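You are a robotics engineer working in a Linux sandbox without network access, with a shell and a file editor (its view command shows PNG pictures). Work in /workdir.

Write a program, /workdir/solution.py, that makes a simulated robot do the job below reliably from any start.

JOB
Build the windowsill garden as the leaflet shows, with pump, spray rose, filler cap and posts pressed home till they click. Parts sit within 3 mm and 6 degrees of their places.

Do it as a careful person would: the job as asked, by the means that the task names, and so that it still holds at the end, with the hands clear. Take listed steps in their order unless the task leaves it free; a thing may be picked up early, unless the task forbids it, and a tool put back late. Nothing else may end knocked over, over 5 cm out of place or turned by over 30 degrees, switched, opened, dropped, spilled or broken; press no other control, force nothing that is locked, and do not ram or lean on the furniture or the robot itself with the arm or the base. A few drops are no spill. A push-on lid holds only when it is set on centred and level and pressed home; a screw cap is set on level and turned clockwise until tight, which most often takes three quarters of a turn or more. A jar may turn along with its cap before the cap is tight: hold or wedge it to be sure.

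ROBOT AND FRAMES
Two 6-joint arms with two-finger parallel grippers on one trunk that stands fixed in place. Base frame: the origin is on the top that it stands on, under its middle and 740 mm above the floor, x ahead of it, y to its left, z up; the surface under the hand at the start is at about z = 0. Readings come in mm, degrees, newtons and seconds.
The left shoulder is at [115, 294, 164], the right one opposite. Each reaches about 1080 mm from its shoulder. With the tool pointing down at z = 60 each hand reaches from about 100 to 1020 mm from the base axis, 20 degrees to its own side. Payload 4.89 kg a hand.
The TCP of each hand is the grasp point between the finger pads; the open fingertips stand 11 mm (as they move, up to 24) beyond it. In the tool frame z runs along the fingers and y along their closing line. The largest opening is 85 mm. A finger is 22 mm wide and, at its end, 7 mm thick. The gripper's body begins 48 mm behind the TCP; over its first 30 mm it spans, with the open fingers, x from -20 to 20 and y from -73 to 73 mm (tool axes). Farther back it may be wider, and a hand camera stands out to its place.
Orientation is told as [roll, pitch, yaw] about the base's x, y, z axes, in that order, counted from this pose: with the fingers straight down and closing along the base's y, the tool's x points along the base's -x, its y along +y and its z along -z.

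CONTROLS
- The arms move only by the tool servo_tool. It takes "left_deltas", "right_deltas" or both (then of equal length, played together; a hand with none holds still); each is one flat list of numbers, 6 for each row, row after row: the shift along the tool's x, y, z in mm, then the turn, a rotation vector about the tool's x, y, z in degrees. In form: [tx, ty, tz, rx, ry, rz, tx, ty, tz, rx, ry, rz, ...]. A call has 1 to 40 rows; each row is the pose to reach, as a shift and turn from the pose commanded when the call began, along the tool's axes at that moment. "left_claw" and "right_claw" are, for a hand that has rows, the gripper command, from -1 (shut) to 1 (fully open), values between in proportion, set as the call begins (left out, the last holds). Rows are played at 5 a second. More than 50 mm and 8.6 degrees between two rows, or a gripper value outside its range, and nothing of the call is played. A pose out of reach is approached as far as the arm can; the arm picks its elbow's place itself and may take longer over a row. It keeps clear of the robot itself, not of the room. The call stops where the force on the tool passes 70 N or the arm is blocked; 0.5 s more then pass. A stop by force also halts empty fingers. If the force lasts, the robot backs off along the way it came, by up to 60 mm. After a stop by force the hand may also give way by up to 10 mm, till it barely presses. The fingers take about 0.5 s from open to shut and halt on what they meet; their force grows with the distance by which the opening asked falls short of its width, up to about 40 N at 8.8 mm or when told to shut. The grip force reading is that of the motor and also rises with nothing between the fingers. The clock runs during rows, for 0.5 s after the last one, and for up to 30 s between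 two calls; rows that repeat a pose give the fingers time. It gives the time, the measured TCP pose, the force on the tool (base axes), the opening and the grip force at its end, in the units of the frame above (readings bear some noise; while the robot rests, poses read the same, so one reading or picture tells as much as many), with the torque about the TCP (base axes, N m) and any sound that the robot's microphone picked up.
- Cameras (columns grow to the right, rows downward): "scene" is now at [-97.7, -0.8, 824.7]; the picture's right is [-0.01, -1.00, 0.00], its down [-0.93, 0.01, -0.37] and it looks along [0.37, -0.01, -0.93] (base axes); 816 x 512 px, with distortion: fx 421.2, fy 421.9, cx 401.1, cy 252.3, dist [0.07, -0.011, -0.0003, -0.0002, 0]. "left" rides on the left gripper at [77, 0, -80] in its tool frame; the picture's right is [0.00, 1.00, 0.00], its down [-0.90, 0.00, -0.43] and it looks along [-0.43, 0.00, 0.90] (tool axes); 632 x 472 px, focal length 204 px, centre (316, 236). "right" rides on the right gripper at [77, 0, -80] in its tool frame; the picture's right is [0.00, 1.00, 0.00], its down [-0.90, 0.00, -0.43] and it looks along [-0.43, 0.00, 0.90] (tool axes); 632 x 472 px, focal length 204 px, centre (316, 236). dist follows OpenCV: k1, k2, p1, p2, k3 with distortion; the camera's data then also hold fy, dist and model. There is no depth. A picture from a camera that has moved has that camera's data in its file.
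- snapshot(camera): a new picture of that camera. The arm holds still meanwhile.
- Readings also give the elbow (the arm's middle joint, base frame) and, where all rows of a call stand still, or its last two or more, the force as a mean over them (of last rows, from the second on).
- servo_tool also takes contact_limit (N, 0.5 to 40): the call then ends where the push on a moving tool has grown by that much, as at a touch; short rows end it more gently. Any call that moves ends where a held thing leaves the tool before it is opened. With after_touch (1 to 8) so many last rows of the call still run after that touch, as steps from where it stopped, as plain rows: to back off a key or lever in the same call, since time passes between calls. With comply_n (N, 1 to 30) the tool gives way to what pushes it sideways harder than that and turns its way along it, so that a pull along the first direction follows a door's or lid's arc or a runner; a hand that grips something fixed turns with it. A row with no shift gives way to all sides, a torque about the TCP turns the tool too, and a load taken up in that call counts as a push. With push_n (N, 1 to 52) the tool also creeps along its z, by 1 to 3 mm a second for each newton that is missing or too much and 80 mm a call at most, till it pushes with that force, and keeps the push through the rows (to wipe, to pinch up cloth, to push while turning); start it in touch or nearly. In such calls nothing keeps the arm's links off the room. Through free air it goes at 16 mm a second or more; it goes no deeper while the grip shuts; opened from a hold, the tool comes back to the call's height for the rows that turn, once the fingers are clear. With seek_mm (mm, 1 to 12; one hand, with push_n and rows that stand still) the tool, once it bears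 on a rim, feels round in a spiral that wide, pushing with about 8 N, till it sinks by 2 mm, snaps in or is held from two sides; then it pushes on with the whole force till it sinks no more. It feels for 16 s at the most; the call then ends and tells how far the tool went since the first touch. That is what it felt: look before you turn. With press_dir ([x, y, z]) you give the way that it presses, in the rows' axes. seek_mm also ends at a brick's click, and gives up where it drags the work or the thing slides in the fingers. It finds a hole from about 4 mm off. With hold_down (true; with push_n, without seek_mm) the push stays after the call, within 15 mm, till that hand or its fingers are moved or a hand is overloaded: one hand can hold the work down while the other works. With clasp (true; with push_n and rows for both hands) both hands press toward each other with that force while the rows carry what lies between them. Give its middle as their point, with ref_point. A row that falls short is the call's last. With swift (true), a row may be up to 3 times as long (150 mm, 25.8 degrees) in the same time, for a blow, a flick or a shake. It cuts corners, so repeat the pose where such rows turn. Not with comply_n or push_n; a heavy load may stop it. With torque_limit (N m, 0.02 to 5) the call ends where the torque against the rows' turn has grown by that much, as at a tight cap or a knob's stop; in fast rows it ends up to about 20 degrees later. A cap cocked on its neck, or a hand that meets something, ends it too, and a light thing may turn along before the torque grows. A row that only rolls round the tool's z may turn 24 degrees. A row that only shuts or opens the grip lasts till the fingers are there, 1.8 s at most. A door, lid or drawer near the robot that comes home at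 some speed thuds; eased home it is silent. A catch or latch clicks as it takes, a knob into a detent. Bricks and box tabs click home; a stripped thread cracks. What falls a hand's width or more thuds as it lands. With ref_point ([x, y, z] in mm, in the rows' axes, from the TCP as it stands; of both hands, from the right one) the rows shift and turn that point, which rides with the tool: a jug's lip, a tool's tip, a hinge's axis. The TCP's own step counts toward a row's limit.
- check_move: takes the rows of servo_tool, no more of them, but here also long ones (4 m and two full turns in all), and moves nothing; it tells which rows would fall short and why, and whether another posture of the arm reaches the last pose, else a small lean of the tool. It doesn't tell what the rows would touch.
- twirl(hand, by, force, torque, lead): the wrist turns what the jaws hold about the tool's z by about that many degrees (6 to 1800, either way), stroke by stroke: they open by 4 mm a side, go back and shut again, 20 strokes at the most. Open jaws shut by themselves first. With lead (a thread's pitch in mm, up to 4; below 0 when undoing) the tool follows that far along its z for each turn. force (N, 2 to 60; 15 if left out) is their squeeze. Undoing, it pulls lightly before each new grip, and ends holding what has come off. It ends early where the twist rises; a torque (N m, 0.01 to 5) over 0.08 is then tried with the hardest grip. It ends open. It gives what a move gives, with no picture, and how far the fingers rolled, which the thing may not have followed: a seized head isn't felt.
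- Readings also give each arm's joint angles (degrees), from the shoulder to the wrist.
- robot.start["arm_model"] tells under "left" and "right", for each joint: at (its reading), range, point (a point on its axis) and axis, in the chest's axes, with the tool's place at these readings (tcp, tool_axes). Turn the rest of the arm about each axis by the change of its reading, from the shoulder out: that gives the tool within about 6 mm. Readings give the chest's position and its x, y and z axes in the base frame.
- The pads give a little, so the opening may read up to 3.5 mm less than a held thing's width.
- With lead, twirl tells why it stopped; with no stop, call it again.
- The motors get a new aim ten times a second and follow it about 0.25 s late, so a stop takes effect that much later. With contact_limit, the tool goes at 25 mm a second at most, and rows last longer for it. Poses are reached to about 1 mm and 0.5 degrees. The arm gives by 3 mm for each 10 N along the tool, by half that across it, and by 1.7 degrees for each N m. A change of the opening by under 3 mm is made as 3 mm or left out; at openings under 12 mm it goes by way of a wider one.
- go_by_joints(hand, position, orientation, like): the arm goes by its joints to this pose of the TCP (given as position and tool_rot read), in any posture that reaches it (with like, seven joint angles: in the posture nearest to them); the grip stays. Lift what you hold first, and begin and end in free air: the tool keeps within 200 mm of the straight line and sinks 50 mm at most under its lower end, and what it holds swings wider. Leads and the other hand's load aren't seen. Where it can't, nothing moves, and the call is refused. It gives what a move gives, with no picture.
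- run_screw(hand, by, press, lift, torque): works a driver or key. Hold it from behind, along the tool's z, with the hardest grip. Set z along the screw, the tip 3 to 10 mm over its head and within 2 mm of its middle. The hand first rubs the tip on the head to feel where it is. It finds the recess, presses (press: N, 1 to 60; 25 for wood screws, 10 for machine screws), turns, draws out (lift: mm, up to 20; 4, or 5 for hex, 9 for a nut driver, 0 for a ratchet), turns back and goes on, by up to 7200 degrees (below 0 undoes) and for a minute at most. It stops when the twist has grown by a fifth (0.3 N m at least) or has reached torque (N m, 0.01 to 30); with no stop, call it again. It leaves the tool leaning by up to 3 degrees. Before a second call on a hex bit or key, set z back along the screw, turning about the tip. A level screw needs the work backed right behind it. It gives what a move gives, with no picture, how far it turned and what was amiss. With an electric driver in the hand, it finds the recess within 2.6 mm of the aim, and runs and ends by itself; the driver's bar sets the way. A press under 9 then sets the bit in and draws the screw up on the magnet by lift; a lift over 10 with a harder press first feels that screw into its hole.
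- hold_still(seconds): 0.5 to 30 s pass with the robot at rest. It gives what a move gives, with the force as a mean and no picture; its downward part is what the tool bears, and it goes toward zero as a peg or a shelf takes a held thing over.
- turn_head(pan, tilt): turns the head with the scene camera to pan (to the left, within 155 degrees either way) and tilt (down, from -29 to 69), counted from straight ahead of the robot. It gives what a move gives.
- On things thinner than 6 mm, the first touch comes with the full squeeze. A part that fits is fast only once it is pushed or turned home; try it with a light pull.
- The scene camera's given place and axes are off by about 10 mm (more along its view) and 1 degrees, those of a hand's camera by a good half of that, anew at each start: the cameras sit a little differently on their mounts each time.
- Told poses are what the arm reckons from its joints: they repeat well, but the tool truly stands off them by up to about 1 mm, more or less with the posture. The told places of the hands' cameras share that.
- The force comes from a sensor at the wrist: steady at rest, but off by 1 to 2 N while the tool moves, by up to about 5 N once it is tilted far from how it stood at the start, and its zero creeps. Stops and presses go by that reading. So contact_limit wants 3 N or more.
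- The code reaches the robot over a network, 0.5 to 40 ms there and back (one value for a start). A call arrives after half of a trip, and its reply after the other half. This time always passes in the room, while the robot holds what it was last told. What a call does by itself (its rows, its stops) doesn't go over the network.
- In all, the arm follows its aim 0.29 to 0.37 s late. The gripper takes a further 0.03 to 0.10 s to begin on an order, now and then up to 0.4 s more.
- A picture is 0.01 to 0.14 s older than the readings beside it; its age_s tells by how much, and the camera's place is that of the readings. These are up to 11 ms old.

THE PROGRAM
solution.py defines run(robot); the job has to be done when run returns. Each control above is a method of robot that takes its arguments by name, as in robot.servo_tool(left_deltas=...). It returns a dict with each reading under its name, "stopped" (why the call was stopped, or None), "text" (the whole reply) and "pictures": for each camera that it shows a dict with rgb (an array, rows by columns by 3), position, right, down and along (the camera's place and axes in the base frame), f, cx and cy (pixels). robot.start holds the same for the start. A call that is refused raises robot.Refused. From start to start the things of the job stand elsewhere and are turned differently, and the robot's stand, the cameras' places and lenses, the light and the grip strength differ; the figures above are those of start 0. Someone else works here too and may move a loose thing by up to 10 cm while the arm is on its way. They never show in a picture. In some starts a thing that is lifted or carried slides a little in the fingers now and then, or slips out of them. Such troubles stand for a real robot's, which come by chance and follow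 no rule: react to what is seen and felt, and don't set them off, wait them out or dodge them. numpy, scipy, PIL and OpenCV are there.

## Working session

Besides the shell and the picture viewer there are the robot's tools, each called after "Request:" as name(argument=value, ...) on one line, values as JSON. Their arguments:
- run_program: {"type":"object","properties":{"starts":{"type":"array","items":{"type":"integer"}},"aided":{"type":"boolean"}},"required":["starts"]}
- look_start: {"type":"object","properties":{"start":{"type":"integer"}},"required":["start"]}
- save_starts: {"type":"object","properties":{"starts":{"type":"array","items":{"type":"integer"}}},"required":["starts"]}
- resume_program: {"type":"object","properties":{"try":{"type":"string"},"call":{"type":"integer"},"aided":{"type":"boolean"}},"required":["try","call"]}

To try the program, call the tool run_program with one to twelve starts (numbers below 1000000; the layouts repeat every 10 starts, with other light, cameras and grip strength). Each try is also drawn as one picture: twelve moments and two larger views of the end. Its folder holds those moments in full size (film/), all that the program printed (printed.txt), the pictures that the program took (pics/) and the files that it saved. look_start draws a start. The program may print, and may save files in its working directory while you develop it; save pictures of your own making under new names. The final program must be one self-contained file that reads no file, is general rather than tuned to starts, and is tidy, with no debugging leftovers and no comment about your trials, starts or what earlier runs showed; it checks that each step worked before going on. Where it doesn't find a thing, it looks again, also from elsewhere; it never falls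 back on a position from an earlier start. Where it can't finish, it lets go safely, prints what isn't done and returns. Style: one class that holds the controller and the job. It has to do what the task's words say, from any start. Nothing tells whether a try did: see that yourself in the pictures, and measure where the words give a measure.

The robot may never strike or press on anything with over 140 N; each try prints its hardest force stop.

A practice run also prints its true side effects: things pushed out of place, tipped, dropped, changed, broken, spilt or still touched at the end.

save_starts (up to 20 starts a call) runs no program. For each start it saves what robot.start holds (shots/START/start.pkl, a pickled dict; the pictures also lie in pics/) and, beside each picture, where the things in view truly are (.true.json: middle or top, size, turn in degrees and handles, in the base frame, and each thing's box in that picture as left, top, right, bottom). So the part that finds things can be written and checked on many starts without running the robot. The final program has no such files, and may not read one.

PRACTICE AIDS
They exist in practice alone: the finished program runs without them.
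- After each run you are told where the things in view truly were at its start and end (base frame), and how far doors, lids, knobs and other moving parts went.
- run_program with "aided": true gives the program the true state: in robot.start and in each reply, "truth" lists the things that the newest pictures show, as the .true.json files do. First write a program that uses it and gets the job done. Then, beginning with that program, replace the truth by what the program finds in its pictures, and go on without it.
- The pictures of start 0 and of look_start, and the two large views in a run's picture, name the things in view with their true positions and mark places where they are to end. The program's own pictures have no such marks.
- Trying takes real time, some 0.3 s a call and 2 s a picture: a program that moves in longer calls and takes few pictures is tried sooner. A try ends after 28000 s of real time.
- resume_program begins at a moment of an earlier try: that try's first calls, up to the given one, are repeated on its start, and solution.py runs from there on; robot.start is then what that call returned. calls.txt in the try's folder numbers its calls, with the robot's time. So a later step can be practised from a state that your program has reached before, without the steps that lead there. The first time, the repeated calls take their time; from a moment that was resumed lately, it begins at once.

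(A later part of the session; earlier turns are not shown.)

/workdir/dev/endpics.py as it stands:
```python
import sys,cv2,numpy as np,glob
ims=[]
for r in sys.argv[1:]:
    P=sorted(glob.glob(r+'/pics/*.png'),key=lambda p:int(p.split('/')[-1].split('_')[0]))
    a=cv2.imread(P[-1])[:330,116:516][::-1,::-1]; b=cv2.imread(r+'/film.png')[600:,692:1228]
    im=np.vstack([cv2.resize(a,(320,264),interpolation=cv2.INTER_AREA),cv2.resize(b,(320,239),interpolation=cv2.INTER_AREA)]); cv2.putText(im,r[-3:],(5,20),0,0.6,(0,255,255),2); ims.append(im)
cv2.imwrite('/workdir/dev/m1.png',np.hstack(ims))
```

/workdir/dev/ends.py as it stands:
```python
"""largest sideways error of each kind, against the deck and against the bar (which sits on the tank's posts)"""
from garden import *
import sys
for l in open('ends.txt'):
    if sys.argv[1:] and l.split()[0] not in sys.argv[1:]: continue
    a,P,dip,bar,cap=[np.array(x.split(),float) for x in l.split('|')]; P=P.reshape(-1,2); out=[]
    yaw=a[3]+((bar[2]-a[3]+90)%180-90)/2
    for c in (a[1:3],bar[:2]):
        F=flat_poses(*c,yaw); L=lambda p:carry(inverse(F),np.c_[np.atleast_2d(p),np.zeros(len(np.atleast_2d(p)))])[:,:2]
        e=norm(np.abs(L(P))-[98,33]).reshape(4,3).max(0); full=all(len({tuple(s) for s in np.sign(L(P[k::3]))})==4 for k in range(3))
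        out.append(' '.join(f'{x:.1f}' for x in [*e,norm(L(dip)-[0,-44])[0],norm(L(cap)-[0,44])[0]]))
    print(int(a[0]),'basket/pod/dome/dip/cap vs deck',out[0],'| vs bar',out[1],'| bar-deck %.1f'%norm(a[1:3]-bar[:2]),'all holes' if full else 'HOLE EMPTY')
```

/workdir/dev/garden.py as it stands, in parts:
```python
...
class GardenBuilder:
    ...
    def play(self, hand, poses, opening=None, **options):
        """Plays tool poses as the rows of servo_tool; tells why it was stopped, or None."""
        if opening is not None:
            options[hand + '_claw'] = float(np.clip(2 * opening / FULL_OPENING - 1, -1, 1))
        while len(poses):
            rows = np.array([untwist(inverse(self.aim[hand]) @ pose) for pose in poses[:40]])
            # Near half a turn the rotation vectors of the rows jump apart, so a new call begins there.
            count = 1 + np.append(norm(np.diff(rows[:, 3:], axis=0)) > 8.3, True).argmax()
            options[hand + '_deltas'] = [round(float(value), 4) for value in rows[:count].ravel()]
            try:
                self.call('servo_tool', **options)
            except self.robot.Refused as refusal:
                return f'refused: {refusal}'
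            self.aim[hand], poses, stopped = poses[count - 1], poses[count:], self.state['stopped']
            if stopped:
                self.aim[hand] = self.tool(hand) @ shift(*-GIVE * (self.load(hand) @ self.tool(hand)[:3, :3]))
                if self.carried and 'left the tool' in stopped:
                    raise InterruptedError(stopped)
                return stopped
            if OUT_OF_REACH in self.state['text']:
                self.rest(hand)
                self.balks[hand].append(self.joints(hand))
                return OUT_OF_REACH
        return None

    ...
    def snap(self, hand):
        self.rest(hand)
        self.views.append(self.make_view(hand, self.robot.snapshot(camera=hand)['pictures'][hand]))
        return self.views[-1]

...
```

```bash
cd /workdir/dev && cat >> ends.txt <<'E'
155 386 62 -141 | 482 98 442 150 330 -24 289 27 330 -25 482 98 330 -24 288 27 289 28 442 150 483 99 442 150 | 358 97 | 385 61 -141 | 413 28
156 252 92 -142 | 195 5 350 126 309 178 154 57 195 5 196 5 350 127 153 57 350 126 308 178 309 178 154 58 | 225 126 | 251 93 -142 | 279 58
157 554 -97 -177 | 654 -124 654 -124 654 -123 649 -58 454 -70 650 -59 458 -135 458 -136 454 -71 454 -70 650 -58 458 -134 | 551 -53 | 553 -96 4 | 556 -141
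159 552 -77 -173 | 459 -121 654 -99 458 -121 451 -56 458 -121 647 -33 646 -33 452 -57 451 -57 653 -99 647 -33 653 -99 | 546 -34 | 552 -77 -174 | 557 -121
E
export OMP_NUM_THREADS=1; python3 ends.py 155 156 157 159; python3 endpics.py ../runs/035_*; awk '{print $1,$2,$4,$5}' ../runs/035_start158/calls.txt | tr '\n' ';' | sed 's/servo_tool/s/g; s/snapshot/PIC/g'; ls ../runs/035_start158/pics | grep png | tr '\n' ' '; cat ../src/55_survey.py
```

```text
155 basket/pod/dome/dip/cap vs deck 1.5 1.5 2.0 0.9 0.7 | vs bar 2.4 2.3 3.2 1.9 1.2 | bar-deck 1.4 all holes
156 basket/pod/dome/dip/cap vs deck 1.0 1.6 1.1 0.7 0.7 | vs bar 1.9 2.0 2.5 2.0 1.0 | bar-deck 1.4 all holes
157 basket/pod/dome/dip/cap vs deck 0.9 0.2 1.9 0.3 0.7 | vs bar 1.6 1.6 2.3 1.1 1.1 | bar-deck 1.4 all holes
159 basket/pod/dome/dip/cap vs deck 0.7 2.0 1.7 1.2 0.3 | vs bar 0.7 2.0 1.7 1.2 0.3 | bar-deck 0.0 all holes
1 1.1 s ;2 2.9 s ;3 4.0 s ;4 5.7 s ;5 8.4 s ;6 11.9 s ;7 12.9 hold_still ;8 12.9 PIC ;9 16.6 s ;10 17.6 hold_still ;11 17.6 PIC ;12 21.4 s ;13 22.4 hold_still ;14 22.4 PIC ;15 25.5 s ;16 26.5 hold_still ;17 26.5 PIC ;18 32.1 s ;19 36.2 s ;20 37.2 hold_still ;21 37.2 PIC ;22 40.9 s ;23 41.9 hold_still ;24 41.9 PIC ;25 45.6 s ;26 46.6 hold_still ;27 46.6 PIC ;28 49.8 s ;29 50.8 hold_still ;30 50.8 PIC ;31 82.2 s ;32 83.2 hold_still ;33 83.2 PIC ;34 88.7 s ;35 89.7 hold_still ;36 89.7 PIC ;37 94.1 s ;38 95.1 hold_still ;39 95.1 PIC ;40 101.0 s ;41 103.1 s ;42 104.1 hold_still ;43 104.1 PIC ;44 106.5 s ;45 107.5 hold_still ;46 107.5 PIC ;47 111.2 s ;48 116.8 s ;49 117.8 hold_still ;50 117.8 PIC ;51 123.5 s ;52 124.5 hold_still ;53 124.5 PIC ;54 129.7 s ;55 130.7 hold_still ;56 130.7 PIC ;57 133.0 s ;58 134.0 hold_still ;59 134.0 PIC ;60 138.3 s ;61 139.3 hold_still ;62 139.3 PIC ;63 175.2 s ;64 180.2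 s ;65 181.2 hold_still ;66 181.2 PIC ;67 187.4 s ;68 189.9 s ;69 190.9 hold_still ;70 190.9 PIC ;71 197.5 s ;72 204.2 s ;73 205.2 hold_still ;74 205.2 PIC ;75 214.3 s ;76 215.3 hold_still ;77 215.3 PIC ;78 223.5 s ;79 224.5 hold_still ;80 224.5 PIC ;81 233.8 s ;82 234.8 hold_still ;83 234.8 PIC ;84 270.9 s ;85 274.6 s ;86 275.6 hold_still ;87 275.6 PIC ;88 289.8 s ;89 292.7 s ;90 293.7 hold_still ;91 293.7 PIC ;92 302.6 s ;93 303.6 hold_still ;94 303.6 PIC ;95 317.9 s ;96 321.5 s ;97 322.5 hold_still ;98 322.5 PIC ;99 331.3 s ;100 335.7 s ;101 336.7 hold_still ;102 336.7 PIC ;103 346.6 s ;104 351.1 s ;105 352.1 hold_still ;106 352.1 PIC ;107 362.2 s ;108 368.4 s ;109 371.3 s ;110 372.3 hold_still ;111 372.3 PIC ;112 384.2 s ;113 387.1 s ;114 393.1 s ;115 397.2 s ;116 398.2 hold_still ;117 398.2 PIC ;118 411.1 s ;119 417.0 s ;120 420.1 s ;121 421.1 hold_still ;122 421.1 PIC ;123 436.9 s ;124 438.4 s ;125 439.4 hold_still ;126 439.4 PIC ;127 453.6 s ;128 454.6 hold_still ;129 454.6 PIC ;130 465.6 s ;131 479.7 s ;132 511.2 s ;000_left.png 000_right.png 000_scene.png 010_left.png 014_left.png 017_left.png 021_left.png 027_right.png 030_right.png 034_right.png 038_right.png 042_right.png 046_right.png 050_right.png 055_right.png 059_right.png 064_left.png 068_left.png 072_left.png 075_left.png 079_left.png 084_right.png 089_right.png 094_right.png 098_right.png 101_right.png 105_right.png 110_right.png 115_right.png 118_right.png 123_left.png 128_right.png 132_left.png 138_right.png 145_left.png 151_left.png 156_left.png 159_left.png 
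    # ------------------------------------------------------------------ looking around

    def look_at(self, point, distance, hands=HANDS, ignored=()):
        """Takes a picture of a point from a side that it has not been seen from; None if there is no way to."""
        earlier = np.array([self.camera(view)[:3, 3] - point for view in self.views] + [1e4 * UP])
        earlier = earlier[norm(earlier) < 1.6 * distance]
        choices = []
        for hand in hands:
            yaw, pitch, stretch = (axis.ravel() for axis in np.meshgrid(np.arange(0, 360, 20), [-45, -20, 0, 20],
                                                                        [1.0, 1.3, 1.7]))
            poses = turn('z', yaw) @ turn('y', pitch) @ DOWNWARD
            sights = poses[:, :3, :3] @ SIGHT
            eyes = point - sights * (distance * stretch)[:, None]
            poses[:, :3, 3] = eyes - poses[:, :3, :3] @ CAMERA
            joints = self.postures(hand, poses)
            for k in np.flatnonzero(np.isfinite(joints).all(1)):
                sameness = (-earlier @ sights[k] / norm(earlier)).max(initial=0.6)
                choices.append((np.abs((joints[k] - self.joints(hand)) * JOINT_WEIGHT).max() / 80 + 4 * stretch[k]
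                                + abs(pitch[k] + 15) / 40 + 8 * sameness + (not self.parked(self.other(hand)))
                                + self.random.uniform(0, 0.3), hand, poses[k], joints[k], eyes[k]))
        blocks, solids, tries = self.obstacles(), self.solids(*ignored), 6
        for _, hand, pose, joints, eye in sorted(choices, key=lambda choice: choice[0])[:200]:
            if (distance_to_blocks(np.linspace(point, eye, 40)[3:], solids).min() > 3
                    and self.clearance(hand, joints, blocks, floor=PART_HEIGHT)[0] > TRAVEL_MARGIN + 5):
                if self.make_way(hand) and self.travel(hand, pose):
                    return self.snap(hand)
                tries -= 1
                if not tries:
                    break
        return None

    def overview(self, turned):
        """Pictures all round from high up, with each hand in turn."""
        for hand in HANDS:
            self.park(self.other(hand))
            side = self.mirror(hand)
            for x, yaw, pitch in ((480, -75, 0), (480, 0, -22), (480, 80, 0), (400, 140, 8)):
                pose = shift(x, -150 - 2 * turned, 470) @ turn('z', yaw + turned) @ turn('y', pitch) @ DOWNWARD
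                self.travel(hand, side @ pose @ side)
                self.snap(hand)

    def find_workplace(self):
        """Finds tank, deck, table and leaflet in the pictures so far, and sets the cameras right by them."""
        views, self.things, self.table = self.views, [], None
        self.mount = {hand: np.eye(4) for hand in HANDS}
        for kind in ('tank', 'deck'):
            self.add(kind, self.search(views, SHAPES[kind], shift(450, -50), (350, 560, 90), 16, 6, 4)[0])
        if min(self.calibrate(views, self.things, (8, 6, 4, 3, 2, 1.5)).values()) < 0.55:
            return False
        self.tank = self.things[0]
        # The tank stands toward the back of the table.
        poses = np.array([self.search(views, SHAPES['table'], self.tank.pose @ turn('z', flip) @ shift(y=-130),
                                      (120, 100, 10), 15, 2, 4)[0] for flip in (0, 180)])
        self.table = self.add('table', poses[self.rate(views, poses, SHAPES['table'].marks, 2).argmax()])
        self.add('leaflet', self.search(views, SHAPES['leaflet'], self.table.pose @ shift(0, 200), (520, 200, 24),
                                        16, 6, 4)[0])
        self.calibrate(views, self.things, (4, 3, 2, 1.5))
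        self.balance(views, self.table)
        return True

    def find_large(self, kind):
        """Finds a long thing that lies on the table, looking from elsewhere as long as the pictures leave a doubt."""
        form, self.sought = SHAPES[kind], []
        for looks in range(8):
            poses = self.search(self.views, form, self.table.pose, (620, 470, 90), 14, 6 if form.colour else 10, 4,
                                form.colour is not None)
            seen = [(self.witnesses(self.views, pose, form), pose) for pose in poses]
            fits = [self.settle(views, pose, form, reaches=(6, 4, 3, 2, 1.5)) for views, pose in seen if views]
            if len(form.rolls) and self.lost([kind]) and self.views:
                fits += [(pose, score) for score, _, pose in self.askew(self.views[-4:], kind)]
            pose, score = max(fits + [(None, 0)], key=lambda one: one[1])
            if score > SURE + 0.1 - 0.015 * looks:
                return self.add(kind, pose)
            middle = carry(pose, [form.middle])[0] if score > 0.45 else None
            if middle is None or any(norm(middle - other) < 100 for other in self.sought):
                middle = self.least_seen([kind])
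            self.sought.append(middle)
            self.look_at(middle, 350)
        return None

    def least_seen(self, kinds):
        """The free part of the table that the pictures so far show worst; near where a thing was lost, if one was."""
        places = self.free_places(30, 15) + 20 * UP
        seen = sum(norm(places - point) < 110 for point in self.sought)
        for view in self.views:
            nearness = 300 / norm(places - self.camera(view)[:3, 3])
            seen = seen + self.in_sight(view, places, self.screens(view)) * nearness ** 3
        want = np.exp(-2.5 * seen - self.stray(kinds, places) / 120) * np.ones(len(places))
        return places[(np.clip(1 - norm(places[:, None] - places) / 200, 0, 1) @ want * want ** 0.3).argmax()]

    def find_small(self, places, kinds, fallen, least=0.0):
        """Adds the missing parts that close pictures surely show, and gives the places of doubtful sightings.

        How a fallen part lies is believed only once it has been seen from three sides.
        """
        found, doubts = [], []
        for kind in filter(self.missing, kinds):
            stances = SHAPES[kind].stances[:2 if kind == 'dome' else None]
            stances = stances if fallen else stances[kind == 'pump':][:1]
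            found += self.sightings(self.views, kind, places, stances)
            found += self.in_seats(self.views, kind) if fallen else []
            points = self.last_places([kind])[:1] if fallen else []
            for point in points + [place for place in self.sought[-1:] if points and norm(place - points[0]) > 40]:
                if (sum(self.shows(view, point) for view in self.views) > 1 + (kind != 'post')
                        and all(score < SURE + 0.15 or name != kind for score, name, _ in found)):
                    found += [one for one in self.leaning(self.views, kind, point) if one[0] > FAINT]
        found = [(score - np.clip(self.stray([kind], middle) - 100, 0, 300) / 3000, kind, pose, middle,
                  sum(self.shows(view, self.on_top(middle)) for view in self.views))
                 for score, kind, pose in found for middle in carry(pose, [SHAPES[kind].middle])]
        for score, kind, pose, middle, sides in sorted(found, key=lambda one: -one[0] - 0.06 * fallen * min(one[4], 2)):
            others = doubts + [carry(thing.pose, [thing.form.middle])[0] for thing in self.all_of(kind)]
            if self.missing(kind) and all(norm(middle - other) > 25 for other in others):
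                if sides > 2 * fallen and score > SURE - 0.03 * fallen * min(sides - 1, 4):
                    thing = self.add(kind, pose, fallen)
                    if fallen and kind in TELLING:
                        self.orient(thing)
                elif score > least and len(doubts) < sum(SHAPES[kind].count - len(self.all_of(kind)) for kind in kinds):
                    doubts.append(middle)
        return doubts

    def hunt(self, kinds, fallen=False):
        """Looks at doubtful sightings and badly seen places until no part of these kinds is missing."""
        self.sought = []
        for looks in range(16):
            # Weak sightings get only every other look, so that they can't keep the search from going on.
            least = (SURE - 0.05) * (fallen and looks % 2)
            doubts = self.find_small(self.landing_places() if fallen else self.free_places(5, 6), kinds, fallen, least)
            if not any(map(self.missing, kinds)):
                break
            doubts = [point for point in [*map(self.on_top, doubts), *self.last_places(kinds)]
                      if sum(norm(point - other) < 30 for other in self.sought) < 2 + fallen]
            known, doubts = len(self.views), doubts[:1] if fallen else doubts
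            for point in sorted(doubts, key=lambda place: place[1]):
                if not any(self.shows(view, point, CLOSE - 30) for view in self.views[known:]):
                    self.look_at(point, 150 + np.ptp(SHAPES[kinds[0]].skin, axis=0).max() if fallen else 230)
            self.sought += doubts or [self.least_seen(kinds)]
            if not doubts:
                self.look_at(self.sought[-1], 330)

    def orient(self, thing, least=-np.inf):
        """Turns a thing over or round if the pictures show its telling marks that way, with at least that evidence."""
        flip, marks = TELLING[thing.kind]
        views = self.witnesses(self.views, thing.pose, thing.form, thing)

        def evidence(pose):
            matches = [self.match_edges(view, pose, marks, 1.5, self.screens(view, thing)) for view in views]
            if marks.colour:
                return sum(self.sample(self.tint(match.view, marks.colour), match.pixels).sum() for match in matches)
            return (self.support(matches) - PRESENT) * sum(len(match.edges) for match in matches)

        if views and (abs(thing.pose[2, 2]) < 0.5 or thing.kind in ('deck', 'cap')):
            turned = self.settle(views, thing.pose @ flip, thing.form, thing)[0]
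            if evidence(turned) > max(evidence(thing.pose), least):
                thing.pose = turned

    def find_posts(self, holder, least=0.0):
        """Adds the missing posts that stand in the holder."""
        form = SHAPES['post']
        poses = [holder.pose @ shift(x, 0, 32 - POST_FOOT) for x in (-50, 0, 50)]
        fits = [self.settle(views, pose, form, reaches=(2, 1.5)) for pose in poses
                for views in [self.witnesses(self.views, pose, form)] if views]
        for pose, score in sorted(fits, key=lambda one: -one[1]):
            new = all(norm(pose - post.pose).max() > 20 for post in self.all_of('post'))
            if new and score > least and self.missing('post'):
                self.add('post', pose)

    def seek(self, kind):
        """Looks for what is missing of a kind, first where it last was."""
        self.views = []
        if kind not in SMALL_PARTS:
            for point in 2 * self.last_places([kind])[:1]:
                self.look_at(point, 300)
        if kind == 'post':
            self.seek_holder()
        if kind not in LONG_PARTS:
            self.hunt([kind], True)
        elif self.find_large(kind) and kind == 'deck':
            self.look_at(self.things[-1].pose[:3, 3] + 15 * UP, 220, ignored=self.things[-1:])
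            self.orient(self.things[-1])

    def seek_holder(self):
        """Looks for missing posts in their holder, which may have been moved."""
        for holder in self.all_of('holder'):
            views = self.witnesses(self.views, holder.pose, holder.form, holder)
            if views and not self.confirm(holder, views[:1], SURE):
                for post in self.all_of('post'):
                    if post.seat is None and tilt_of(post.pose) < 8:
                        self.lose(post)
        holder = self.find_large('holder') if self.missing('holder') else self.all_of('holder')[0]
        if holder:
            self.find_posts(holder, SURE - 0.08)

    def seek_garden(self):
        """Finds the garden again, should it have been moved."""
        base, self.views = self.base(), []
        seated = [thing for thing in self.things if thing.seat is not None]
        for _ in range(3):
            self.look_at(base.pose[:3, 3] + 50 * UP, 380, ignored=seated)
        poses = self.search(self.views, base.form, base.pose, (130, 130, 48), 12, 6, 4)
        fits = [(base.pose, 0.5)]
        for pose in poses:
            self.move_garden(pose)
            fits.append(self.fit(self.views, pose, base.form, (6, 6, 0, 0, 0, 4), (6, 4, 3, 2, 1.5), [base]))
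        self.move_garden(max(fits, key=lambda one: one[1])[0])

    def label_seen(self, pose):
        """How much the pictures speak for or against the label, a dark band, where a tank in this pose has it."""
        rows, evidence = carry(pose, LABEL_ROWS), 0.0
        for view in self.views:
            ray = rows.mean((0, 1)) - self.camera(view)[:3, 3]
            if ray @ pose[:3, 1] > norm(ray) ** 2 / 2000:
                seen = np.all([self.in_sight(view, row, self.screens(view, self.tank)) for row in rows], 0)
                below, band, above = np.log(self.sample(view.rgb, self.project(view, rows))[..., 0] + 12.0)
                evidence += np.clip(np.minimum(below, above) - band - 0.1, -0.2, 0.2)[seen].sum()
        return evidence

    def find_front(self):
        """Turns the tank's pose the right way round, looking from elsewhere while that is in doubt."""
        poses = self.tank.pose @ turn('z', [0, 180])
        for _ in range(8):
            evidence = [self.label_seen(pose) for pose in poses]
            if np.ptp(evidence) > 4:
                self.tank.pose = poses[np.argmax(evidence)]
                return True
            self.look_at(self.tank.pose[:3, 3] + 50 * UP, 300, ignored=[self.tank])
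        return False

    def survey(self):
        """Finds everything on the table and calibrates the hand cameras on tank and deck."""
        for hand in HANDS:
            self.rise(hand)
        for turned in (0, 30, -30):
            self.overview(turned)
            if self.find_workplace():
                break
        else:
            return False
        deck, holder = self.all_of('deck')[0], self.find_large('holder')
        if holder is None:
            return False
        self.find_posts(holder)
        for hand in HANDS[::-1]:
            for thing, height, count in ((self.tank, 50, 4), (deck, 15, 1)):
                for _ in range(count):
                    self.look_at(thing.pose[:3, 3] + height * UP, 220, [hand], [thing])
        self.orient(deck)
        self.calibrate(self.views, [self.tank, deck, holder], (3, 2, 1.5, 1.5))
        self.tank.seat = np.eye(4)
        self.find_large('bar')
        self.hunt(SMALL_PARTS)
        return self.find_front()
```

View /workdir/dev/m1.png

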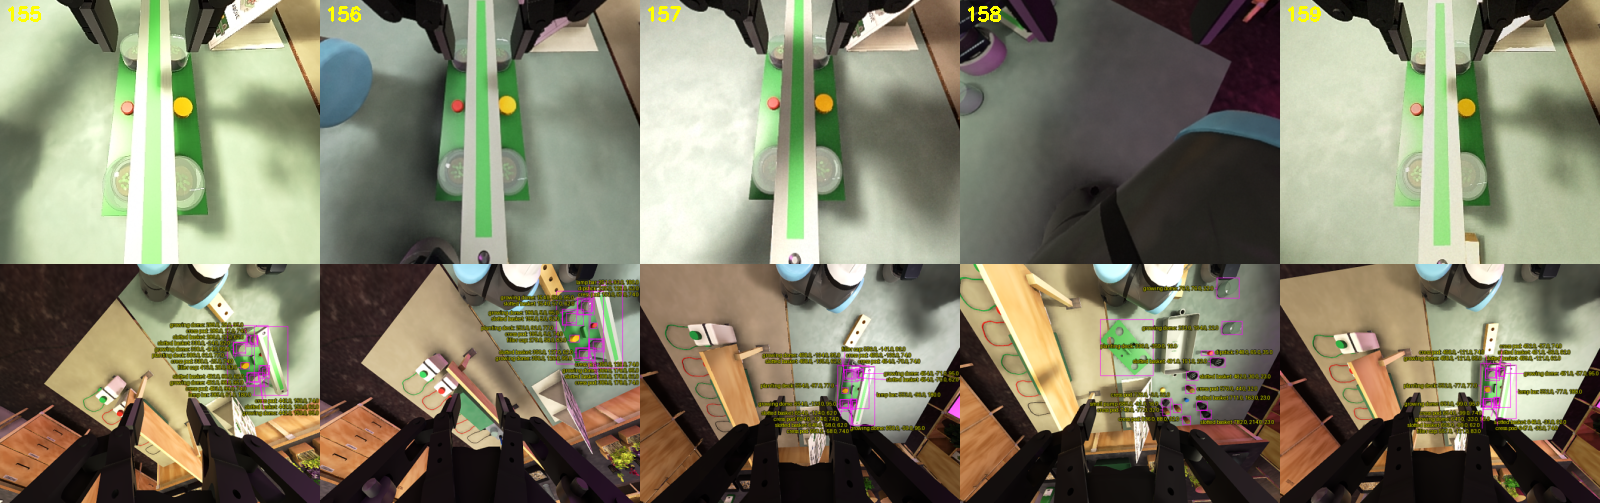

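```bash
cd /workdir && cat /tmp/solution_stub.py; cat dev/harness.py; cat dev/meas.py | head -90; cat runs/035_start158/pics/010_left.json
```

```text
import sys; sys.path.insert(0,'/workdir/dev')
from harness import *
def run(robot): job(robot)
import sys, os; sys.path.insert(0,'/workdir/dev')
os.environ.setdefault('OMP_NUM_THREADS','1'); os.environ.setdefault('OPENBLAS_NUM_THREADS','1')
import pickle, time, resource
from garden import *
import garden as G
cv2.setNumThreads(1)
class Counter:
    """counts robot calls and remembers the newest truth"""
    def __init__(s,robot): s._r=robot; s.n=0; s.truth=None; s.start=robot.start; s.Refused=robot.Refused; s.f=open('replies.txt','w')
    def __getattr__(s,name):
        f=getattr(s._r,name)
        def call(**k):
            s.n+=1; r=f(**k); s.truth=r.get('truth',s.truth)
            if name not in('snapshot',): print('#',s.n,name,{a:(b if not a.endswith('deltas') else (len(b)//6,b[-6:])) for a,b in k.items()},'\n',r.get('text'),file=s.f,flush=True)
            return r
        return call
class Rec(GardenBuilder):
    def __init__(s,robot):
        super().__init__(Counter(robot)); s.nviews=0; s.t0=time.time(); s.tag=''; s.logf=open('log.txt','w'); s.vf=open('views.seq','wb')
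    def log(s,*a):
        print(f"[{s.robot.n} t{s.state['time']:.0f}]",*[np.round(x,2) if isinstance(x,(float,np.floating,np.ndarray)) else x for x in a],file=s.logf,flush=True)
    def snap(s,hand):
        v=super().snap(hand); v.truth=s.robot.truth; v.tag=s.tag; v.time=s.state['time']; v.index=s.nviews; v.call=s.robot.n; s.nviews+=1
        d=dict(vars(v)); d['maps']={}; d['rgb']=None; d['things']=[(t.kind,t.pose.copy()) for t in s.things]; d['mount']=dict(s.mount); pickle.dump(d,s.vf); s.vf.flush(); return v
    def dump(s,name='state.pkl'):
        pickle.dump(dict(mount=s.mount,tone=s.table_tone,things=[{k:v for k,v in vars(t).items() if k!='form'} for t in s.things],call=s.robot.n,state={k:v for k,v in s.state.items() if k!='pictures'}),open(name,'wb'))
    def restore(s,path):
        d=pickle.load(open(path,'rb')); restore(s,d)
    def usage(s):
        u=resource.getrusage(resource.RUSAGE_SELF); return f"sim {s.state['time']:.0f}s real {time.time()-s.t0:.0f}s cpu {u.ru_utime:.0f}s mem {u.ru_maxrss//1024}MB calls {s.robot.n} pics {s.nviews}"
def restore(s,d):
    s.mount=d['mount']; s.table_tone=d['tone']; s.things=[SimpleNamespace(form=SHAPES[t['kind']],**{'fallen':False,**t}) for t in d['things']]
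    s.tank=s.all_of('tank')[0]; s.table=s.all_of('table')[0]
def short(x):
    if isinstance(x,SimpleNamespace):
        if hasattr(x,'kind'): return f"<{x.kind} {x.pose[:3,3].round(1)}>"
        if hasattr(x,'rgb'): return f"v{getattr(x,'index','?')}"
        if hasattr(x,'held'): return f"[{x.hand} c{x.cost:.1f} {'seat' if x.seated else 'relay'} w{x.width} held{untwist(inverse(DOWNWARD)@x.held).round(1)} end{x.end[:3,3].round(0)}]"
        return 'ns'
    if isinstance(x,np.ndarray): return str(untwist(x).round(2)) if x.shape==(4,4) else (str(x.round(1)) if x.size<=6 else f'arr{x.shape}')
    if isinstance(x,(float,np.floating)): return f'{x:.2f}'
    if isinstance(x,(list,tuple)): return '('+' '.join(short(y) for y in x[:6])+')'
    return str(x)
def traced(name):
    f=getattr(GardenBuilder,name)
    def w(s,*a,**k):
        d=s.depth=getattr(s,'depth',0)+1; old=s.tag; s.tag=name
        r='RAISED'
        try: r=f(s,*a,**k)
        finally: s.depth=d-1; s.tag=old; s.log('  '*d+name,*[short(x) for x in a],'->',short(r))
        return r
    setattr(Rec,name,w)
np.set_printoptions(suppress=True,linewidth=200)
for n in ('install take confirm note_grip register carry_to set_down insert hunt find_small look_at lose find_large find_workplace press push_on lid_on_top leaning in_seats verify recover seek seek_garden put_back lower preview catches find_seat drag').split():
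    if hasattr(GardenBuilder,n): traced(n)
_fit=GardenBuilder.fit
def fit(s,views,pose,form,*a,**k):
    r=_fit(s,views,pose,form,*a,**k)
    if hasattr(form,'middle') and s.tag in('note_grip','register','insert','confirm','verify','find_seat','preview','seek_garden'):
        kind=[n for n in SHAPES if SHAPES[n] is form]; ax=a[3] if len(a)>3 else np.eye(4)
        d=ax[:3,:3].T@(carry(r[0],[form.middle])[0]-carry(pose,[form.middle])[0]); rot=ax[:3,:3].T@untwist(r[0]@inverse(pose))[3:]
        s.log('  '*(s.depth+1)+'fit',*kind,short(views),'moved',d,rot,'sup',r[1])
    return r
Rec.fit=fit
def check_grip(s,thing,plan,view):
    before=view.tool@plan.held; GardenBuilder.check_grip(s,thing,plan,view); f=thing.form
    dm=s.pads(view)[:3,:3].T@(carry(thing.pose,[f.middle])-carry(before,[f.middle]))[0]
    sup=[s.support([s.match_edges(view,p,plan.seen,1.5,s.screens(view,thing))]) for p in(before,thing.pose)]
    s.log('  '*(s.depth+1)+'check_grip',short(view),np.array(sup))
    if norm(dm)>0.01: s.log('NOTE slid',dm.round(1),round(norm(untwist(thing.pose@inverse(before))[3:]),1))
Rec.check_grip=check_grip
_play=GardenBuilder.play
def play(s,hand,poses,opening=None,**o):
    r=_play(s,hand,poses,opening,**o); e=s.tool(hand)[:3,3]-poses[-1][:3,3]
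    if r or o or opening is not None or norm(e)>1.5: s.log('  '*(getattr(s,'depth',0)+1)+'play',hand[0],len(poses),opening,o,'err',e,'F',s.load(hand),'gap',s.opening(hand),s.state[hand+'_gripper_force'],(r or '')[29:75] or r or '',s.state.get('heard') or '')
    return r
Rec.play=play
_attempt=GardenBuilder.attempt
def attempt(s,thing,plan,host):
    s.tries=getattr(s,'tries',0)+1
    if s.tries>s.most: raise RuntimeError('too many attempts')
    return _attempt(s,thing,plan,host)
Rec.attempt=attempt; Rec.most=14
_add=GardenBuilder.add
def add(s,kind,pose,fallen=False):
    if s.tank is not None and s.tank.seat is not None and (fallen or kind in('deck','bar','post')):
        m=carry(pose,[SHAPES[kind].middle])[0]; T=[t for v in s.views for t in getattr(v,'truth',None) or [] if kind in t['name'] and norm(t['centre']-m)<45]
        s.log('NOTE found',kind,m.round(),f'tilt{tilt_of(pose):.0f}',*[f"true{t['centre']}t{t['tilt']}" for t in T[-1:]])
    return _add(s,kind,pose,fallen)
Rec.add=add
class Clumsy(Rec):
    """fault injection: lets each step's part go once on its way"""
    most=14; times=1; kinds=SMALL_PARTS+('post',); chance=1.0; drags=0.0; early=0.45
    def install(s,kind,*a):
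        s.rng=getattr(s,'rng',None) or np.random.default_rng(int(time.time()*1000)%100000)
        s.armed=s.times*(kind in s.kinds and s.rng.random()<s.chance); s.soon=s.rng.random()<s.early; s.dragme=s.rng.random()<s.drags; return Rec.install(s,kind,*a)
    def options(s,kind,seat,setbacks):
        F=[t for t in s.all_of(kind) if t.fallen and t.seat is None]
        if F and s.dragme: s.dragme=False; s.things=[t for t in s.things if t is F[0]]+[t for t in s.things if t is not F[0]]; return []
        O=Rec.options(s,kind,seat,setbacks); return [o for o in O if o[1].fallen] or O
    def play(s,hand,poses,opening=None,**o):
        if s.carried and s.armed and (s.tag=='carry_to' or s.tag=='take' and s.soon and len(poses)>5):
            s.armed-=1; s.soon=s.rng.random()<s.early; k=s.rng.integers(0,len(poses)-1); w=s.opening(hand)
            if k: Rec.play(s,hand,poses[:k])
            Rec.play(s,hand,poses[k:k+3],min(w+8,85)); s.log('NOTE let fall at',carry(inverse(s.tank.pose),[s.tool(hand)[:3,3]])[0].round())
            raise InterruptedError('test')
        return Rec.play(s,hand,poses,opening,**o)
def job(robot,*a,**k):
    import traceback
    try: job_(robot,*a,**k)
    except Exception as e:
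        traceback.print_exc(file=open('crash.txt','w')); print('CRASH',repr(e)[:150])
def job_(robot,first=0,last=99,resume=None,cls=Rec,only=None):
    g=cls(robot); fails=0
    if resume: g.restore(resume)
    else:
        ok=g.survey(); print('survey',ok,g.usage(),[k for k in SHAPES if g.missing(k)])
    for k,step in list(enumerate(STEPS))[first:last]:
        if only and k not in only: continue
        g.dump(f'state{k}.pkl'); g.log('STEP',k,*step); g.tries=0
        try: ok=g.install(*step)
        except RuntimeError: ok=False
        if not ok:
            print('FAILED step',k,step); g.log('NOTE FAILED')
            if cls is Rec or step[0] in('pump','deck') or fails>1: break
            fails+=1; SHAPES[step[0]].count=len(g.all_of(step[0])); g.ghosts=[]
        for t in g.robot.truth or []:
            c=carry(inverse(g.tank.pose),[t['centre']])[0]
            if t['name'].split()[-1]==step[0] and norm(c[:2]-step[2][:2])<25: g.log('TRUTH',t['name'],c,t['foot_top_z'],'tilt',t['tilt'],'yaw',wrap(t['yaw']-heading(g.tank.pose)))
    for h in HANDS: g.park(h)
    g.dump(); print(g.usage())
import sys; sys.path.insert(0,'/workdir/dev')
import garden as G, numpy as np, pickle, cv2
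from garden import *
NS=SimpleNamespace
def views_from_log(path,start):
    st=pickle.load(open(f'/workdir/shots/{start}/start.pkl','rb')); g=GardenBuilder(NS(start=st)); V=[]
    for l in pickle.load(open(path,'rb')):
        h=l['hand']; g.state=dict(st); g.state[h+'_position']=l['pos']; g.state[h+'_tool_rot']=l['rot']; g.state[h+'_joint angles']=l['q']
        V.append(g.make_view(h,l['pic']))
    return g,V
def draw(g,view,items,scale=3,pad=15,size=None,match=True):
    """crop around the items [(pose,form)] with the outline drawn"""
    ms=[g.match_edges(view,p,f,1.5) for p,f in items]; uv=np.concatenate([g.project(view,carry(p,m.edges[:,:3])) for (p,f),m in zip(items,ms)])
    if len(uv)==0: uv=np.array([[316.,236]])
    lo=np.maximum(uv.min(0)-pad,0).astype(int); hi=np.minimum(uv.max(0)+pad,[632,472]).astype(int)
    if size: scale=min(size[0]/(hi-lo)[0],size[1]/(hi-lo)[1])
    im=cv2.resize(view.rgb[lo[1]:hi[1],lo[0]:hi[0],::-1],None,fx=scale,fy=scale,interpolation=cv2.INTER_CUBIC); im=((im/255.)**0.75*255).astype(np.uint8)
    w=np.concatenate([m.weight*np.exp(-0.5*m.offset**2) for m in ms])
    for a,b in zip(uv,w): cv2.circle(im,tuple((((a-lo+0.5)*scale-0.5)*8).astype(int)),10,(255,0,0) if b>0.5 else (0,0,255),-1,cv2.LINE_AA,3)
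    im=im[::-1,::-1]
    if size:
        o=np.zeros((size[1],size[0],3),np.uint8); o[:im.shape[0],:im.shape[1]]=im[:size[1],:size[0]]; im=o
    return np.ascontiguousarray(im)
def sheet(ims,cols,path='/workdir/dev/m1.png'):
    ims=list(ims)
    while len(ims)%cols: ims.append(ims[0]*0)
    cv2.imwrite(path,np.vstack([np.hstack(ims[r:r+cols]) for r in range(0,len(ims),cols)]))
def joint(g,items,hands=(),reaches=(6,4,3,2,1.5,1.5),verbose=True):
    """items: dict(views, pose, make(dims)->form, dims, dsig, spread). Frees camera mounts of hands. dims are linearised numerically."""
    for reach in reaches:
        M=[]
        for it in items:
            d=np.array(it['dims'],float); f=it['make'](*d)
            for v in it['views']:
                m=g.match_edges(v,it['pose'],f,reach)
                if len(m.points)==0: continue
                eye=carry(inverse(it['pose']),[g.camera(v)[:3,3]])[0]
                def allpts(ff):
                    ff=NS(**vars(ff)); ff.blocks=np.array([drum(1,-900,-899)]); return g.outline(ff,eye)[:,:3]
                A=allpts(f); idx=norm(m.points[:,None]-A[None]).argmin(1); D=[]
                for k in range(len(d)):
                    for eps in (1e-3,-1e-3):
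                        e=d.copy(); e[k]+=eps; B=allpts(it['make'](*e))
                        if len(B)==len(A): break
                    D.append((B-A)[idx]/eps if len(B)==len(A) else 0*m.points)
                M.append((it,m,m.points.copy(),np.array(D).reshape(len(d),len(idx),3)))
        def unpack(x):
            k=0; mo={h:g.mount[h] for h in HANDS}; out={}
            for h in hands: mo[h]=g.mount[h]@twist(x[k:k+6]*[10,10,10,1,1,1]); k+=6
            for it in items:
                fr=shift(*it['pose'][:3,3]); n=len(it['dims'])
                out[id(it)]=(fr@twist(x[k:k+6]*it['spread'])@inverse(fr)@it['pose'],x[k+6:k+6+n]*it['dsig']); k+=6+n
            return mo,out
        def res(x):
            mo,out=unpack(x); r=[x]
            for it,m,P,D in M:
                pose,dd=out[id(it)]; m.points=P+np.tensordot(dd,D,1); r.append(g.misfit(m,pose,m.view.told@mo[m.view.hand],0.3*reach))
            return np.concatenate(r)
        x=least_squares(res,np.zeros(6*len(hands)+sum(6+len(it['dims']) for it in items)),max_nfev=15).x
        mo,out=unpack(x); g.mount=mo
        for it in items: it['pose'],dd=out[id(it)]; it['dims']=np.array(it['dims'])+dd
    if verbose:
        for h in hands: print(h,untwist(g.mount[h]).round(2))
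        for it in items: print(it['name'],it['pose'][:3,3].round(1),round(heading(it['pose']),2),np.round(it['dims'],2))
def load(path):
    d=pickle.load(open(path,'rb')); st=dict(d['state']); st['pictures']={}
    g=GardenBuilder(NS(start=st)); g.saved=d
    return g,d['views']
def truth(V):
    T={}
    for v in V:
        for t in (v.truth or []): T[(t['name'],round(t['centre'][0]/8),round(t['centre'][1]/8))]=t
    return list(T.values())
def ortho(g,V,frame,xr,yr,step,z=0,best=True):
    X,Y=np.meshgrid(np.arange(*xr,step),np.arange(*yr,step)[::-1]); P=carry(frame,np.c_[X.ravel(),Y.ravel(),np.full(X.size,z)]).reshape(X.shape+(3,))
    acc=np.zeros(X.shape+(3,)); W=np.zeros(X.shape)
    for v in V:
        px=g.project(v,P); ok=g.uncovered(v,px); d=P-g.camera(v)[:3,3]; w=ok*(300/norm(d))**8
        acc+=g.sample(v.rgb,px)*w[...,None]; W+=w
    return ((acc/np.maximum(W,1e-12)[...,None]/255)**0.8*255).astype(np.uint8)[:,:,::-1].copy()
import glob
def run_dir(r): return r if '/' in str(r) else sorted(glob.glob(f'/workdir/runs/{r}*'))[0]
def loadrun(r,state='state.pkl',only=None):
    import harness
    r=run_dir(r); V=[]; f=open(r+'/views.seq','rb'); P=sorted([p for p in glob.glob(r+'/pics/*.png') if '/000_' not in p],key=lambda p:int(p.split('/')[-1].split('_')[0]))
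    while True:
        try: d=pickle.load(f)
        except EOFError: break
        v=NS(**d)
        if only is None or only(v): v.rgb=cv2.imread(P[len(V)])[:,:,::-1].copy()
{"position": [461.0, 75.2, 550.1], "right": [-0.9667, 0.2561, 0.0018], "down": [0.2319, 0.8722, 0.4308], "along": [0.1087, 0.4169, -0.9025], "f": 204.3, "cx": 316.0, "cy": 236.0, "age_s": 0.03}
```

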